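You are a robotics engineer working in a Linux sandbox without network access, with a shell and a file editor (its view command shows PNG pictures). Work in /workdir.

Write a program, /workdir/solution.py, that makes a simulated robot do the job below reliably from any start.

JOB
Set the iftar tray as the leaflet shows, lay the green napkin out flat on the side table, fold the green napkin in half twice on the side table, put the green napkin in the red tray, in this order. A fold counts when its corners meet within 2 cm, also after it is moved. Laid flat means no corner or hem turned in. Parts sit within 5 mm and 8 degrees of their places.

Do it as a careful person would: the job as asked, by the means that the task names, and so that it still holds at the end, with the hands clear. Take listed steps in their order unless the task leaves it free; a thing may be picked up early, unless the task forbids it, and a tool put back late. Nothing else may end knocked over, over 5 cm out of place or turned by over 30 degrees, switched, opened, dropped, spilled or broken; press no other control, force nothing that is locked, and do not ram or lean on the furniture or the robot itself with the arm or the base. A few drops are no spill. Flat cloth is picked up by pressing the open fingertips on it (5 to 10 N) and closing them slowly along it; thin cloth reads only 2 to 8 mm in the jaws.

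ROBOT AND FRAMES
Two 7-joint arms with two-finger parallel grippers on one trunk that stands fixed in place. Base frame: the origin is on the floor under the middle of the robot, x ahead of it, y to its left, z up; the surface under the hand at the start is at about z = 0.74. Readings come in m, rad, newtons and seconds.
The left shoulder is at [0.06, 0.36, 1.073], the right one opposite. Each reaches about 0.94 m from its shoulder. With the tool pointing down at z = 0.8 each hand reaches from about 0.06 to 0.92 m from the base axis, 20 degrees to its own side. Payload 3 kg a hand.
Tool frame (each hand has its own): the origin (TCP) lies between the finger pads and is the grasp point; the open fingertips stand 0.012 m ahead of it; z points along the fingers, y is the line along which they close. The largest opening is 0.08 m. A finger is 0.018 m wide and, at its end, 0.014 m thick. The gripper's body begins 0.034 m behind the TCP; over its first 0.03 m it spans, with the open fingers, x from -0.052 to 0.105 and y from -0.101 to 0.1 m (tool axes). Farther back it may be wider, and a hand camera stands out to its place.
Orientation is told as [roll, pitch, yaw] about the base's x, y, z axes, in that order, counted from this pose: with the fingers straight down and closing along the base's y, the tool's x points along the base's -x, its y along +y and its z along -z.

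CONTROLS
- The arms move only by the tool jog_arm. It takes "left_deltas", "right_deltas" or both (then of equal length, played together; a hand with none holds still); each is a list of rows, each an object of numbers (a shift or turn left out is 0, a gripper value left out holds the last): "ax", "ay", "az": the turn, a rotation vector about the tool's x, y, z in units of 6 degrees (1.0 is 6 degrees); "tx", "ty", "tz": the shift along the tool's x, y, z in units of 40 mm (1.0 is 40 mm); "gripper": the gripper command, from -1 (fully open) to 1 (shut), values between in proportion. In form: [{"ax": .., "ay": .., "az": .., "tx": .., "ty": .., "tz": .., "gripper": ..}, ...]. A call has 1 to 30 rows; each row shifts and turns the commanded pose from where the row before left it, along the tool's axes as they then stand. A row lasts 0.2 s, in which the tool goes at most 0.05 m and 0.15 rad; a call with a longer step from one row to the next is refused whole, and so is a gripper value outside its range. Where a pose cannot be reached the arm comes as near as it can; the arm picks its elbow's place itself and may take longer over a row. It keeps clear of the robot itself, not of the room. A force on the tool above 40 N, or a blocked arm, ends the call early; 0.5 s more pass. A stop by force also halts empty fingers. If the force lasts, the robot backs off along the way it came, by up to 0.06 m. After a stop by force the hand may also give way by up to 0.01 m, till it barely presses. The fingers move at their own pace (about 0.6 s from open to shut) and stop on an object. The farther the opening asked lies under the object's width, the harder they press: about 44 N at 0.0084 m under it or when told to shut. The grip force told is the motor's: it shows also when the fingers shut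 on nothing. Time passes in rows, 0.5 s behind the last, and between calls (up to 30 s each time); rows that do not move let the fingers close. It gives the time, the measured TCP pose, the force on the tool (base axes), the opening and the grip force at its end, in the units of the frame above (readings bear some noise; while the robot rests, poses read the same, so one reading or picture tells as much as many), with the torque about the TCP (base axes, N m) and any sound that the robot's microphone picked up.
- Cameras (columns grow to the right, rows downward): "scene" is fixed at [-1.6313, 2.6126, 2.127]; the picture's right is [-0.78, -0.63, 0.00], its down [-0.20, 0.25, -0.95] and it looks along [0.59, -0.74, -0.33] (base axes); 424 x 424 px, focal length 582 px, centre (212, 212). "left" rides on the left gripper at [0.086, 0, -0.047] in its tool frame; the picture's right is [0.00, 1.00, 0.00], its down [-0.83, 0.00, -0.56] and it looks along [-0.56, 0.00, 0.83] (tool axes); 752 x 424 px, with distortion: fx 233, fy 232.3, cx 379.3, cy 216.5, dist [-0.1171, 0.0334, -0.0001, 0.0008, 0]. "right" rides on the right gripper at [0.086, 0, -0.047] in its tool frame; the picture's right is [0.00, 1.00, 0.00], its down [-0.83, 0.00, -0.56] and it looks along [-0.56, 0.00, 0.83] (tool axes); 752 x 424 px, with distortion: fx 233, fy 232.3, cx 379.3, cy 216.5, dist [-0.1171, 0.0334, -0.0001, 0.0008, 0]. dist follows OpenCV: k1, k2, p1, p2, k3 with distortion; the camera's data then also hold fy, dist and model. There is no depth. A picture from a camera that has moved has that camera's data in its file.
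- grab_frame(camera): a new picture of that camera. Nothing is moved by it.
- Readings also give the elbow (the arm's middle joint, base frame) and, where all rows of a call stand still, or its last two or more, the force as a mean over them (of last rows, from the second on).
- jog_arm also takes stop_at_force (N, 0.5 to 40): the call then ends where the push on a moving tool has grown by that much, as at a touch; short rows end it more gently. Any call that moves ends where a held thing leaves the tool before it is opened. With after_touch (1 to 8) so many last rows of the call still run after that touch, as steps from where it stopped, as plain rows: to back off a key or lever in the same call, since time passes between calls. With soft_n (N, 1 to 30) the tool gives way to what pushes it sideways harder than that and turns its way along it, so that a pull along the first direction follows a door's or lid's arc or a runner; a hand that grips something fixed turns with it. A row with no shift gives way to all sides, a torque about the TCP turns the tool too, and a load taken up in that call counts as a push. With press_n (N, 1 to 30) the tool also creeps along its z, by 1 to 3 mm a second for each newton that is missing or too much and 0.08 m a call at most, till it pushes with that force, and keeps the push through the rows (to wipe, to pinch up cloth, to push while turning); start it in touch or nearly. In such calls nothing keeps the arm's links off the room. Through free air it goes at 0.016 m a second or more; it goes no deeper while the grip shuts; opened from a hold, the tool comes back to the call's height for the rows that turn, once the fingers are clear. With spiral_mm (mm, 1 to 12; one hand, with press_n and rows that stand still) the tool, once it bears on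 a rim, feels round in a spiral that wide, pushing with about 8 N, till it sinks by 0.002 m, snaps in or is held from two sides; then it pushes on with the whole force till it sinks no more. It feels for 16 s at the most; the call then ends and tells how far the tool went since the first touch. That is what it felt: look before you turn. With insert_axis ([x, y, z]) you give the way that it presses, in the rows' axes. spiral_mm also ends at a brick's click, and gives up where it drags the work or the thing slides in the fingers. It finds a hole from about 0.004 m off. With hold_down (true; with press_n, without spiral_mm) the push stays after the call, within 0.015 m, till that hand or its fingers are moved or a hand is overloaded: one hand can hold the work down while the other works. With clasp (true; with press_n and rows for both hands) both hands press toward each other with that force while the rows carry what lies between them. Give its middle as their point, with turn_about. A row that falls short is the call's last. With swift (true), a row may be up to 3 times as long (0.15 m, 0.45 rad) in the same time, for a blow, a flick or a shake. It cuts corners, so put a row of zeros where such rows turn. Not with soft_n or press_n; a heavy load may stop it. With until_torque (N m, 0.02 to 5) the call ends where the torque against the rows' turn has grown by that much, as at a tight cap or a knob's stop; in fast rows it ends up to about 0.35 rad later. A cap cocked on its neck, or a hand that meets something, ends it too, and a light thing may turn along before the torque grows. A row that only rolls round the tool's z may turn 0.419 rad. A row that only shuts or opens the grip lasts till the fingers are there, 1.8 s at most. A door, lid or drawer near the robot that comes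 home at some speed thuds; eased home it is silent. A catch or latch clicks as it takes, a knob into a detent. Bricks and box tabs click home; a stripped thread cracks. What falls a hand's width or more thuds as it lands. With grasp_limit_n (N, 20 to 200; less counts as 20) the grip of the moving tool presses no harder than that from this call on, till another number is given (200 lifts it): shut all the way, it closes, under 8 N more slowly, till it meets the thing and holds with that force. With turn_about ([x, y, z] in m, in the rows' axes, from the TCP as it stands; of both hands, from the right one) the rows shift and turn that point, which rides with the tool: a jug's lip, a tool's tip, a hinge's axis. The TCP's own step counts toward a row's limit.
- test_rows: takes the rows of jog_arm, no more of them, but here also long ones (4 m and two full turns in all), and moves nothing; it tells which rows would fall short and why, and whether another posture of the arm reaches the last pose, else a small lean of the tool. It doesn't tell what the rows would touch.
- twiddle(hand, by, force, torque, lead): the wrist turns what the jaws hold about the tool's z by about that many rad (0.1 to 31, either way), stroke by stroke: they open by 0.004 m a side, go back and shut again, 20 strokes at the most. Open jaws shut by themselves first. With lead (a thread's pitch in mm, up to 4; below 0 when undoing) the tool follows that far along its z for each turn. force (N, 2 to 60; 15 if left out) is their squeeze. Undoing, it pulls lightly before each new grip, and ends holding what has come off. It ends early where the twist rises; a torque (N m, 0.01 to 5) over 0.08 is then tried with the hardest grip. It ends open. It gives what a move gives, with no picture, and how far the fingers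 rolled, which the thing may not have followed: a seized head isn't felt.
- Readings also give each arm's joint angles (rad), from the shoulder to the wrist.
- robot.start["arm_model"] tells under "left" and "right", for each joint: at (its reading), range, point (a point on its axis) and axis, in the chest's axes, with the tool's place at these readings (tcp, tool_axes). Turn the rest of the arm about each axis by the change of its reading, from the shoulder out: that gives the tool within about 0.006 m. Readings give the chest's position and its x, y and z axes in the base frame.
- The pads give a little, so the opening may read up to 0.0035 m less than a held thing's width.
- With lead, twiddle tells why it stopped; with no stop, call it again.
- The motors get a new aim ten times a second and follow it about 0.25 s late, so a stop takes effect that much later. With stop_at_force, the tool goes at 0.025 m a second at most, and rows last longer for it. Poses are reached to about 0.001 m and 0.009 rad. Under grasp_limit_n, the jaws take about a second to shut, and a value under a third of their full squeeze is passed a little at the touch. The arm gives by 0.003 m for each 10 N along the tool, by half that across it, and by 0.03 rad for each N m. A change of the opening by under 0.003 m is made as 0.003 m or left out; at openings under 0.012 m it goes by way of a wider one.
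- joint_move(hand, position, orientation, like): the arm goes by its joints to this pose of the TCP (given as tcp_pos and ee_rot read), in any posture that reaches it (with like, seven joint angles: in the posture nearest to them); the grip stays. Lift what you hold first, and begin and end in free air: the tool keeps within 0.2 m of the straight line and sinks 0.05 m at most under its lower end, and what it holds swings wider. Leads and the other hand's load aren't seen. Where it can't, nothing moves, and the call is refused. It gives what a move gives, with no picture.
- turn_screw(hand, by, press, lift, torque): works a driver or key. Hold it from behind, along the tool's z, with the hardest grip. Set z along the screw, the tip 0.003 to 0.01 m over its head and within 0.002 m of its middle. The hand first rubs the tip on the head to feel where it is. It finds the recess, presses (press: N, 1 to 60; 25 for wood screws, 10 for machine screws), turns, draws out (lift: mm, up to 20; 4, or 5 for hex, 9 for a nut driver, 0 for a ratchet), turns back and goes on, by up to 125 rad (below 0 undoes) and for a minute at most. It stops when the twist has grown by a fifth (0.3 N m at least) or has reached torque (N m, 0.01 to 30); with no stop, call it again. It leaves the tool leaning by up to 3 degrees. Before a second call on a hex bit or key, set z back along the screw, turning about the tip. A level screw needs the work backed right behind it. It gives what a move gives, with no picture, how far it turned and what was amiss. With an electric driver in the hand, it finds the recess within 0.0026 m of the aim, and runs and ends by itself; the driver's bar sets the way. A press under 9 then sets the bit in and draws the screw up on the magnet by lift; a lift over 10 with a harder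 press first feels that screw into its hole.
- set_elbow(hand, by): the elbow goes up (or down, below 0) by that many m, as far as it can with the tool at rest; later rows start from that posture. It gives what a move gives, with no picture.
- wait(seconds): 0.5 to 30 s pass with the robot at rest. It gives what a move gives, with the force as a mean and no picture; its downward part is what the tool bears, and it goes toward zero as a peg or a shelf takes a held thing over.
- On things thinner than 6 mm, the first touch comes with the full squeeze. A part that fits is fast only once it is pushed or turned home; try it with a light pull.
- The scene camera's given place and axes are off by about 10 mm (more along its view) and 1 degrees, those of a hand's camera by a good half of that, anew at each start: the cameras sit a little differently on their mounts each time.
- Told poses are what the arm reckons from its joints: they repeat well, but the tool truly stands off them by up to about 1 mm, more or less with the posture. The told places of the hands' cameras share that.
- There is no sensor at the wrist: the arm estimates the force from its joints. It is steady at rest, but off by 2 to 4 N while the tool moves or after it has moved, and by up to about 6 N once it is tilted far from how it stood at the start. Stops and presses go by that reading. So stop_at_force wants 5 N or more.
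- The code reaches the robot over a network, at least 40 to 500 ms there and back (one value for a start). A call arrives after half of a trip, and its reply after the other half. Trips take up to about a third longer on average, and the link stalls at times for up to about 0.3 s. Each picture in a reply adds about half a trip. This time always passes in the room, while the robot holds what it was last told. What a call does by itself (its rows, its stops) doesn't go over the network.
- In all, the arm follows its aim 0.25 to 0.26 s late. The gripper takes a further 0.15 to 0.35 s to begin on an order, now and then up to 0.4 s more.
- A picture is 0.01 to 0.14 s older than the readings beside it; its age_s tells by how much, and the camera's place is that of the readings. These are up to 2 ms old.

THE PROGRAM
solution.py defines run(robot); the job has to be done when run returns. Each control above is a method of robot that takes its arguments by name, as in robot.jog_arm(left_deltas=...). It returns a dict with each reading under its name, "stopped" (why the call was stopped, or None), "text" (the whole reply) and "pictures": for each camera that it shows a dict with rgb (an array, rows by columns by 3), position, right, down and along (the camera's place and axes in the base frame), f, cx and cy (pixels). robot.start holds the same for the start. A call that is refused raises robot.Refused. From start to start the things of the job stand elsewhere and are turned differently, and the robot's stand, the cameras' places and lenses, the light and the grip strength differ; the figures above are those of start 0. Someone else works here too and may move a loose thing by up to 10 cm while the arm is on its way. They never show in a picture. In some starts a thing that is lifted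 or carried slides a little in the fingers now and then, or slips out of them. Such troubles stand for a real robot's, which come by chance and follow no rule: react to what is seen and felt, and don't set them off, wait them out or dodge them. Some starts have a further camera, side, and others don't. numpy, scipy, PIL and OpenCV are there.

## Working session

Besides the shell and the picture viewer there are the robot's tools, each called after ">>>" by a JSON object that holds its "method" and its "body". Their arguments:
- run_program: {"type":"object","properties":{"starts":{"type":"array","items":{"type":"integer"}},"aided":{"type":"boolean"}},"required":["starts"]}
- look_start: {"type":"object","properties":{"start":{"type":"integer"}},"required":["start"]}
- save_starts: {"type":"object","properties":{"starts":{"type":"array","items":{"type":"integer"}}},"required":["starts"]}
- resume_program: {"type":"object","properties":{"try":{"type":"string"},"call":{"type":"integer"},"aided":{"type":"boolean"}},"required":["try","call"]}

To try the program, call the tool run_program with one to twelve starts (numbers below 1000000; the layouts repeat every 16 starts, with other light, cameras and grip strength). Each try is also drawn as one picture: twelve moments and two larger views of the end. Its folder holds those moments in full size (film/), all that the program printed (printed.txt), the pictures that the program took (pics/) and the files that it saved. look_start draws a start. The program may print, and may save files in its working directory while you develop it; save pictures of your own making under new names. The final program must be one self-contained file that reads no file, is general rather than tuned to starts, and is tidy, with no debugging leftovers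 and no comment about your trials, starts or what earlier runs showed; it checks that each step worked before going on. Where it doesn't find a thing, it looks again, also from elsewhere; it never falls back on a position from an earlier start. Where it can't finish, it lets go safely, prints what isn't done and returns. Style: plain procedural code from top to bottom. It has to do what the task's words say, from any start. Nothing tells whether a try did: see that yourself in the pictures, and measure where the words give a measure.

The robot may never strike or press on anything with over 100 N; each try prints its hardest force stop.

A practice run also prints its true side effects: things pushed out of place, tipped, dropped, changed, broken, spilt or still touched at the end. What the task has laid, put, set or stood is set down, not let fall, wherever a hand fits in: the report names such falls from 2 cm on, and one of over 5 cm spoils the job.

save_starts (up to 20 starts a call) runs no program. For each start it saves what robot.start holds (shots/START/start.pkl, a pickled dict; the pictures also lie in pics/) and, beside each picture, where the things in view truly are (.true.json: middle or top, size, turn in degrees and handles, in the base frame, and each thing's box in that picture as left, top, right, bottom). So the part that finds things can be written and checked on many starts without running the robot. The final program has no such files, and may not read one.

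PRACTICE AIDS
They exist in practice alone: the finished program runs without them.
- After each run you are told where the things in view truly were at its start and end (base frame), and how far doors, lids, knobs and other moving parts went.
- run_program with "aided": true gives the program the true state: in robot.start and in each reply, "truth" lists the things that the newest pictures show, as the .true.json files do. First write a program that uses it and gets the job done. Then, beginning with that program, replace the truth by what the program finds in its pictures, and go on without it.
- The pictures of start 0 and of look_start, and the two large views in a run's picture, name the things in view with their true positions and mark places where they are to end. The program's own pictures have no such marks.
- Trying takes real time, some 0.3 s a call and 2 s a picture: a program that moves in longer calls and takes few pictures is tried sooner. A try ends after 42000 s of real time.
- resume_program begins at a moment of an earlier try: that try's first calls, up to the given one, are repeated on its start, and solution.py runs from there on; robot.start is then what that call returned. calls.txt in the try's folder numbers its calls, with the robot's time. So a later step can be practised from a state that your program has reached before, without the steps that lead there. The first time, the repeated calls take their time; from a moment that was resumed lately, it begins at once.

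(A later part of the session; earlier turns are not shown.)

```bash
cd /workdir && cat exp/common.py; cat exp/e22.py; cat exp/e15.py; cat lg.sh; cat ed.py
```

```text
import pickle, time, builtins, sys, traceback
np.set_printoptions(precision=4,suppress=True,linewidth=200)
cv2.setNumThreads(1)
_f=open('log.txt','w'); _p=open('log.pkl','wb')
def print(*a,**k):
    k.pop('flush',None); builtins.print(*a,**k,file=_f,flush=True)
def tr(name):
    return [t for t in S.get('truth',[]) if t['name']==name]
def _truth(r):
    if r.get('truth'):
        names={t['name'] for t in r['truth']}
        S['truth']=[t for t in S.get('truth',[]) if t['name'] not in names]+r['truth']
def look(hand,tag=''):
    r=S['robot'].grab_frame(camera=hand); _truth(r)
    v=dict(r['pictures'][hand],hand=hand,tool=pose(hand),gap=gap(hand))
    S['npic']=S.get('npic',-1)+1
    who='/'.join(f.name for f in traceback.extract_stack()[:-1] if f.name in globals() and f.name not in('run','main','_run'))
    pickle.dump(dict(v,rgb=cv2.imencode('.png',v['rgb'])[1],truth=r.get('truth'),poses={h:pose(h) for h in HANDS},tag=tag or who,n=S['npic'],mount={h:m.copy() for h,m in S['mount'].items()},state={k:S[k] for k in ('tray','leaflet','table','board','wall') if k in S}),_p); _p.flush()
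    print(f"  [pic {S['npic']} {hand} call {S['robot'].n} t {S['reading']['time']} {who}]")
    v['n']=S['npic']
    return v
def rep(h,tag=''):
    r=S['reading']; print(tag,'call',S['robot'].n,'t',r['time'],round(time.time()-S['t0']),r['stopped'],pose(h)[0],angles_of(h,pose(h)[1]).round(1),'F',force(h),'gap',gap(h),r[h+'_finger_force'],flush=True)
def nap():
    n=tr('green napkin')[0]; print('   napkin',n['own_corners'],n['lies_open'],n['top_z']); return np.array(n['own_corners']),np.array(n['centre'])
def keep(name):
    pickle.dump({k:v for k,v in S.items() if k not in('robot','reading','t0','npic')},open(f'{name}.pkl','wb'))
def restore(path):
    S.update(pickle.load(open('/workdir/runs/'+path+'.pkl','rb')))
class Wrap:
    def __init__(s,r): s.r=r; s.n=0
    def __getattr__(s,k):
        a=getattr(s.r,k)
        if k in('start','Refused'): return a
        def f(**kw):
            s.n+=1; r=a(**kw); _truth(r)
            extra=[l for l in r['text'].split('\n') if not l.startswith(('time','left_','right_','chest','head pan','taken','left joints','right joints','stops so far'))]
            if extra and 'every row is in reach' not in r['text']: print('    !',s.n,k,' | '.join(extra)[:300])
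            if 'right_elbow' in r and r['right_elbow'][1]<min(-0.47,S.get('elb',0)-0.01): S['elb']=r['right_elbow'][1]; print('    elbow',s.n,r['right_elbow'],[f.name for f in traceback.extract_stack()][-6:-2])
            return r
        return f
_run=globals().get('run')
def run(robot):
    robot=Wrap(robot)
    S.update(robot=robot,reading=robot.start,truth=robot.start.get('truth',[]),t0=time.time(),mount={h:np.zeros(6) for h in HANDS},obstacles={},wall=-1.0,table=(0.0,1.0),held=None,loose=[],set=[])
    try: (globals().get('main') or _run)(robot)
    except Exception as e: print("EXC",repr(e),[(f.name,f.lineno) for f in traceback.extract_tb(e.__traceback__)][1:])
_TRAYS=np.array([[.552,-.247],[.529,-.245],[.491,-.283],[.422,-.032],[.424,-.219],[.45,-.042],[.49,-.126],[.411,-.118],[.537,-.228],[.464,.047],[.423,-.036],[.448,-.175],[.42,-.087],[.542,-.252],[.447,-.12],[.434,-.162]])
def layout():
    c=[t for t in tr('red tray') if 'centre' in t][0]['centre']; return int(np.linalg.norm(_TRAYS-c[:2],axis=1).argmin())
import os
START=int(os.getcwd().split('start')[-1]) if 'start' in os.getcwd() else -1
def spy(name,after=None):
    f=globals()[name]
    def g(*a,**k):
        short=lambda x:'{..}' if isinstance(x,dict) else '[..]' if isinstance(x,list) and x and isinstance(x[0],dict) else np.round(x,4) if isinstance(x,float) else x
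        r=f(*a,**k); print(f"{name} call {S['robot'].n} t {S['reading']['time']}:",*[short(x) for x in a],'->',short(r))
        if after: after(r,*a)
        return r
    globals()[name]=g
def true_room():
    T=[t for t in tr('red tray') if 'centre' in t][0]; note_tray(np.r_[T['centre'][:2],T['yaw']])
    L=tr('iftar tray leaflet')[0]; note_leaflet(np.r_[placed(np.r_[L['centre'][:2],L['yaw']],[0,-0.096]),L['yaw']])
    tb=tr('side table')[0]['top']; S['table']=(tb[0]-0.409,tb[1]+0.6185); S['wall']=tb[1]-0.61
RUNNO=int(os.path.basename(os.getcwd())[:3]) if 'start' in os.getcwd() else -1
def seen(n,*a):
    F,sd,ms=rectangle_of(n); print('   area',round(n['area']/0.09,3),n['whole'],F.round(3),(sd*1000).round(),(ms*1000).round())
    if tr('green napkin'):
        C,c=nap(); print('   dist',sorted(int(1000*np.linalg.norm(a-b)) for a,b in itertools.combinations(C,2)))
def rel(r,*a):
    if tr('green napkin'):
        C=np.array(tr('green napkin')[0]['own_corners']); print('   rel',((C-pose('left')[0])@turn(UP,angles_of('left',pose('left')[1])[0])*1000).round().astype(int).tolist())
def spy_cloth():
    spy('see_napkin',seen); spy('pinch',lambda r,P,*a:[rep(h,'   ') for h in P]); spy('lowest_tip',lambda *a:tr('green napkin') and nap()); spy('wing_in',rel)
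    spy('shut_on_cloth',lambda r,h:rep(h,'   '))
    for n in ('lift_napkin','take_lowest_corner','take_side_corner','lay_flat','fold_once','fold_again','draw_into_tray','free_the_hands'): spy(n,lambda *a,n=n:keep(n+str(S['robot'].n)))
def jts(tag=''):
    print('   joints',tag,*[np.round(S['reading'][h+'_joint angles'],2) for h in HANDS],*[np.round(S['reading'][h+'_elbow'],2) for h in HANDS])
def held(way,tag=''):
    C=np.array(tr('green napkin')[0]['own_corners']); m=(pose('left')[0]+pose('right')[0])/2
    L=np.column_stack([(C-m)[:,:2]@way,(C-m)[:,:2]@left_of(way),C[:,2]-TABLE_Z])
    print('  ',tag,'call',S['robot'].n,'h',int(1000*(m[2]-TABLE_Z)),(L*1000).round().astype(int).tolist(),'top',tr('green napkin')[0]['top_z'],[gap(h) for h in HANDS])
NAME={'cover':'glass cover','bowl':'date bowl','coaster':'steel coaster','date':'date','glass':'tea glass'}
MID={'cover':0.0075,'bowl':-0.0125,'coaster':-0.008,'date':0,'glass':-0.044}
def show(p):
    k=p['kind']; m=p['centre']+p['axis']*MID[k]; o=f"{k[:4]} {p.get('match',0):.2f} {m.round(3)} "
    if not tr(NAME[k]): return o+f"{tilt_of(p):.0f}"
    T=min(tr(NAME[k]),key=lambda t:np.linalg.norm(m-t['centre']))
    return o+f"e{np.round((m-T['centre'])*1000).astype(int)} {tilt_of(p):.0f}/{T['tilt']}"+(f" y{wrap(heading(p['axis'])-T['yaw']-(90 if k=='glass' else 0),180):.0f}" if k=='date' or tilt_of(p)>60 else '')
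def tray_truth():
    T=[t for t in tr('red tray') if 'centre' in t]
    if not T: return
    F=np.r_[T[0]['centre'][:2],T[0]['yaw']]; o=[]
    for k in NAME:
        for t in tr(NAME[k]):
            e=(within(F,t['centre'][:2])-(BOWL_RING if k in('bowl','date') else GLASS_RING))*1000
            if abs(e).max()<60: o.append(f"{k[:4]} {e.round(1)} z{t['centre'][2]} t{t['tilt']}"+(f" y{wrap(t['yaw']-F[2]-90,180):.0f}" if k=='date' else ''))
    print('TRUE',' | '.join(o))
def wrapf(name,after):
    f=globals()[name]
    def g(*a,**k):
        r=f(*a,**k); after(r,*a); return r
    g.__name__=name; globals()[name]=g
def slim(name):
    cut=lambda p:dict(p,views=[{k:x for k,x in v.items() if k not in('lines','clear','yellowness')} for v in p.get('views',[])[:3]])
    pickle.dump(dict({k:v for k,v in S.items() if k not in('robot','reading','t0','npic')},loose=[cut(p) for p in S['loose']],set=[dict(p,views=[]) for p in S['set']]),open(f'{name}.pkl','wb'))
def spy_elbow():
    wrapf('elbow_keeps_off_wall',lambda r,rows:r or print('   ELBOW NO',S['robot'].n,len(rows),np.round(S['reading']['right_joint angles'],2),[f.name for f in traceback.extract_stack()][-7:-3]))
    wrapf('swing_to',lambda *a:jts('swung'))
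def spy_tray():
    spy_elbow()
    def ref(r,views,*a):
        who=traceback.extract_stack()[-3].name
        if who not in('find_parts','measured','<genexpr>'): print('   fit',who,len(views),show(r))
    wrapf('refine',ref); wrapf('measured',ref)
    wrapf('survey',lambda *a:print('survey',' | '.join(show(p) for p in S['loose'])))
    wrapf('set_fingers',lambda r,h,*a:rep(h,'   fingers'))
    wrapf('set_next_part',lambda *a:(print('SET',len(S['set']),'call',S['robot'].n),tray_truth(),slim('set'+str(S['robot'].n))))
    wrapf('look_round',lambda *a:(print('room',S['robot'].n,S['tray'],S['table'],S['wall'],[(t['top'][0]-.409,t['top'][1]+.6185) for t in tr('side table')[:1]],[(t['centre'],t['yaw']) for t in tr('red tray') if 'centre' in t]),slim('room')))
def main(robot):
    spy_tray(); look_round(); bad=0
    while len(S['set'])<7 and bad<4 and robot.n<400:
        if not attempt(set_next_part): put_back(); bad+=1
    tray_truth()
class Enough(Exception): pass
def main(robot):
    global spread,follow,shut_on_cloth,free_the_hands,let_go
    restore('037_start3/lay_flat128'); spy_cloth()
    def spread(*a): raise Enough
    def free_the_hands(*a): raise Enough
    f0=follow; s0=shut_on_cloth; l0=let_go
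    def follow(P,**k):
        if k.get('step')!=0.023: return f0(P,**k)
        f0(P,**k); held(TOWARD_ROBOT,'laid'); jts()
    def shut_on_cloth(h):
        look(h); r=s0(h); look(h); nap(); return r
    def let_go(h,*a):
        look(h); rep(h,'let go'); nap(); l0(h,*a)
    done=set(); see_to_napkin(done); print('DONE',done)
#!/bin/bash
grep -v "\[pic\|elbow" runs/$1/log.txt | sed 's/the force on the tool changed.*/TOUCH/; s/(right hand)//; s/hand would fall short://; s/(1 is at the shoulder)//; s/another posture.*//; s/np.float64//g; s/\[ */[/g; s/  */ /g'
def sub(path,*pairs):
    p='/workdir/'+path; s=open(p).read()
    for a,b in zip(pairs[::2],pairs[1::2]):
        assert s.count(a)==1,(s.count(a),a)
        s=s.replace(a,b)
    open(p,'w').write(s)
def func(path,name,new):
    import re
    p='/workdir/'+path; s=open(p).read()
    m=re.search(r'^def '+name+r'\(.*?(?=\n\n\n|\n*\Z)',s,re.S|re.M); assert m,name
    s=s[:m.start()]+new.strip('\n')+s[m.end():] if new.strip() else s[:m.start()-3]+s[m.end():]
    open(p,'w').write(s)
```

```bash
cd /workdir && ./lg.sh 085_start2 | head -50 | cut -c1-220; echo; ./lg.sh 085_start8 | head -40 | cut -c1-220
```

```text
0.52 -6 -93 8 6 [-0.18 0.11 0.08 2.31 -0.02 0.73 0.85] [0.17 -0.37 1.38]
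0.52 -15 -49 9 6 [-0.34 0.43 0.07 1.88 0. 1.35 0.06] [0.26 -0.42 1.32]
0.32 -18 30 24 6 [-0.26 -0.35 0.15 2.88 -0.65 0.82 -0.89] [0.03 -0.34 1.4 ]
0.32 47 -24 9 3 [0.26 -0.2 0.66 2.61 -0.07 1.19 -0.32] [0.05 -0.31 1.4 ]
0.32 11 71 18 3 [0.25 -0.51 -0.07 2.94 -0.04 0.71 -2. ] [-0.02 -0.39 1.39]
0.52 8 -95 24 3 [-0.17 0.07 0.32 2.42 -0.44 0.51 1.16] [0.16 -0.35 1.38]
0.52 41 89 37 6 [-0.1 0.17 0.82 2.31 -0.19 0.72 -2.19] [0.18 -0.31 1.38]
0.36 11 92 7 6 [-0.28 -0.36 0.53 2.83 0.3 0.64 -2.61] [0.03 -0.31 1.39]
0.36 19 13 13 30 [-0.28 -0.48 0.64 2.88 0.85 0.66 -1.54] [-0.01 -0.29 1.38]
0.45 12 -91 22 3 [-1.24 -0.11 1.47 2.56 0.19 0.6 0.66] [0.13 -0.31 1.39]
0.36 7 67 27 6 [-0.38 -0.54 0.67 3. -0.38 0.31 -1.78] [-0.02 -0.27 1.38]
0.45 17 -13 17 3 [-0.22 -0.15 0.56 2.68 0.51 0.39 -0.9 ] [0.09 -0.32 1.4 ]
0.52 -16 -88 16 3 [-0.58 0.13 0.3 2.31 -0.06 0.71 0.79] [0.17 -0.4 1.38]
0.52 -22 8 20 6 [-0.9 0.11 0.5 2.43 0.33 0.46 -1.14] [0.16 -0.42 1.38]
0.45 45 15 23 6 [-0.78 -0.37 1.7 2.38 -0.11 0.96 -1.01] [0.03 -0.22 1.36]
0.3 47 33 13 6 [0.25 -0.62 0.97 3. -0.03 0.62 -1.37] [-0.1 -0.33 1.36]
 ! 93 test_rows right row 3, 4 (row 3: joint 2, 4 at its end ; short by 0.008 m and 0.017 rad; 
 ! 94 test_rows right row 5, 6, 7 (row 5: joint 2, 4 at its end ; short by 0.016 m and 0.087 rad; 
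 ! 95 test_rows right row 5, 6, 7, 8, 10 (row 5: joint 2, 4 at its end ; short by 0.011 m and 0.07 rad; 
 ! 96 test_rows right row 4, 5, 6 (row 4: joint 2, 4 at its end ; short by 0.029 m and 0.209 rad; 
0.45 -6 -46 30 30 [-1.55 -0.51 1.48 2.51 0.72 0.83 -0.49] [0.14 -0.21 1.35]
0.36 -25 29 15 30 [-1.2 -0.36 0.79 2.84 0.9 0.65 -1.88] [0.09 -0.28 1.39]
0.45 -15 45 13 30 [-1.44 -0.11 1.19 2.56 0.17 0.63 -1.7 ] [0.14 -0.35 1.39]
0.52 34 120 25 6 [-0.52 0.64 1.16 2.09 -0.56 1.12 -2.48] [0.28 -0.4 1.31]
0.52 -10 -22 33 6 [-0.86 0.17 0.69 2.3 -0.16 0.72 -0.28] [0.17 -0.41 1.37]
0.36 36 81 22 6 [-0.2 -0.32 0.78 2.71 0.56 0.91 -2.59] [0.03 -0.29 1.39]
0.52 18 -111 31 30 [-1.28 -0.7 1.66 2.35 0.74 0.74 0.59] [0.08 -0.14 1.31]
0.45 27 10 27 3 [-1.29 -0.42 1.9 2.35 -0.05 0.96 -0.94] [0.09 -0.19 1.35]
0.36 -30 46 10 3 [-0.83 -0.38 0.34 2.82 0.2 0.7 -1.73] [0.05 -0.31 1.39]
0.36 7 -87 13 30 [-0.8 -0.59 1.02 2.78 0.7 0.83 0.22] [0.01 -0.21 1.36]
0.32 -23 14 22 6 [-1.02 -0.41 0.88 2.8 -0.19 0.88 -0.93] [0.07 -0.26 1.38]
0.32 41 -74 15 6 [-0.65 -0.4 1.27 2.61 0.59 1.26 0.01] [0.03 -0.24 1.37]
0.32 47 44 28 30 [0.18 -0.76 1.07 3. 0.23 0.57 -1.78] [-0.14 -0.32 1.33]

0.45 49 74 29 30 [0.55 -0.02 0.3 2.55 0.01 0.61 -2.08] [0.11 -0.3 1.39]
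0.3 5 -89 34 6 [-0.22 -0.52 0.39 3.01 0.34 0.64 0.54] [-0.02 -0.31 1.38]
0.52 -9 -68 13 30 [-0.47 0.17 0.3 2.33 -0.09 0.65 0.47] [0.19 -0.4 1.37]
0.52 -10 30 14 6 [-0.6 0.14 0.44 2.31 -0.09 0.71 -1.24] [0.18 -0.4 1.38]
0.52 -15 -21 14 6 [-0.56 0.15 0.29 2.32 -0.07 0.68 -0.38] [0.18 -0.41 1.37]
0.32 19 -83 14 3 [-0.2 -0.46 0.64 2.95 0.48 0.63 0.34] [-0.01 -0.3 1.39]
0.52 -1 58 23 30 [-0.33 0.14 0.32 2.32 -0.08 0.69 -1.74] [0.18 -0.38 1.37]
0.32 46 122 21 3 [0.39 -0.52 0.51 2.93 0.39 0.71 -3.2 ] [-0.04 -0.36 1.38]
0.3 10 -40 27 6 [-0.55 -0.78 0.89 2.95 0.76 0.91 -0.61] [-0.06 -0.21 1.33]
0.52 6 21 8 30 [-0.97 0.28 1.07 2.3 -0.37 0.74 -0.88] [0.19 -0.42 1.37]
0.52 20 32 10 6 [-0.75 0.39 1.1 2.3 -0.53 0.73 -0.96] [0.22 -0.41 1.35]
0.32 -9 -26 12 6 [-0.92 -0.52 0.94 2.93 0.72 0.66 -0.82] [0.04 -0.23 1.37]
0.36 -24 -38 10 3 [-1.25 -0.5 0.92 2.79 0.59 0.76 -0.55] [0.09 -0.24 1.38]
0.45 -18 -33 3 3 [-1.68 -0.04 1.38 2.56 0.05 0.6 -0.23] [0.14 -0.37 1.39]
0.32 47 -40 17 3 [-0.09 -0.86 1.08 2.88 0.92 1. -0.74] [-0.15 -0.27 1.31]
0.52 -17 99 13 3 [-0.92 0.18 0.61 2.31 -0.16 0.69 -2.4 ] [0.17 -0.43 1.37]
0.3 21 36 15 6 [-0.3 -0.77 0.8 2.96 0.68 0.9 -1.91] [-0.09 -0.25 1.34]
0.52 -6 71 14 6 [-1.9 -0.45 1.88 2.52 -0.14 0.2 -1.93] [0.18 -0.23 1.35]
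0.36 -15 17 22 30 [-0.98 -0.33 0.79 2.86 0.93 0.54 -1.7 ] [0.08 -0.29 1.39]
0.45 -15 56 15 30 [-1.18 -0.13 0.92 2.54 0.17 0.69 -1.9 ] [0.12 -0.34 1.39]
0.32 26 -53 20 6 [-0.94 -0.65 1.36 2.55 0.58 1.42 -0.4 ] [0.02 -0.17 1.33]
0.45 0 -117 16 3 [-1.43 -1. 1.6 2.53 1.11 0.86 0.48] [0.11 -0.08 1.24]
0.36 -28 59 27 30 [-1.28 -0.46 0.87 2.8 0.55 0.73 -2.21] [0.09 -0.25 1.38]
0.52 4 54 16 3 [-1.51 -0.65 1.73 2.42 0.26 0.51 -1.96] [0.13 -0.15 1.32]
0.32 -14 -24 19 30 [-1.14 -0.84 1.02 2.87 0.85 1. -0.98] [0.04 -0.14 1.32]
0.3 22 82 25 6 [-0.3 -0.68 0.87 2.97 0.74 0.79 -2.73] [-0.07 -0.25 1.35]
0.36 22 -13 19 3 [-0.72 -0.78 1.21 2.76 0.92 0.96 -1.23] [-0.04 -0.17 1.32]
0.45 50 -35 12 6 [-0.67 -0.79 1.56 2.47 1.01 1. -0.87] [-0.06 -0.16 1.3 ]
0.52 -18 3 14 3 [-2.09 -0.56 1.74 2.26 0.72 0.92 -1.34] [0.22 -0.24 1.33]
0.52 -9 57 10 3 [-2.26 -0.32 2.02 2.24 0.7 0.94 -2.24] [0.2 -0.3 1.36]
0.3 32 -68 19 30 [-2.02 0.55 2.4 3. -0.6 0.66 0.81] [0.06 -0.49 1.37]
0.45 42 47 29 3 [-1.44 0.12 2.3 2.54 -0.89 0.83 -1.03] [0.12 -0.34 1.39]
```

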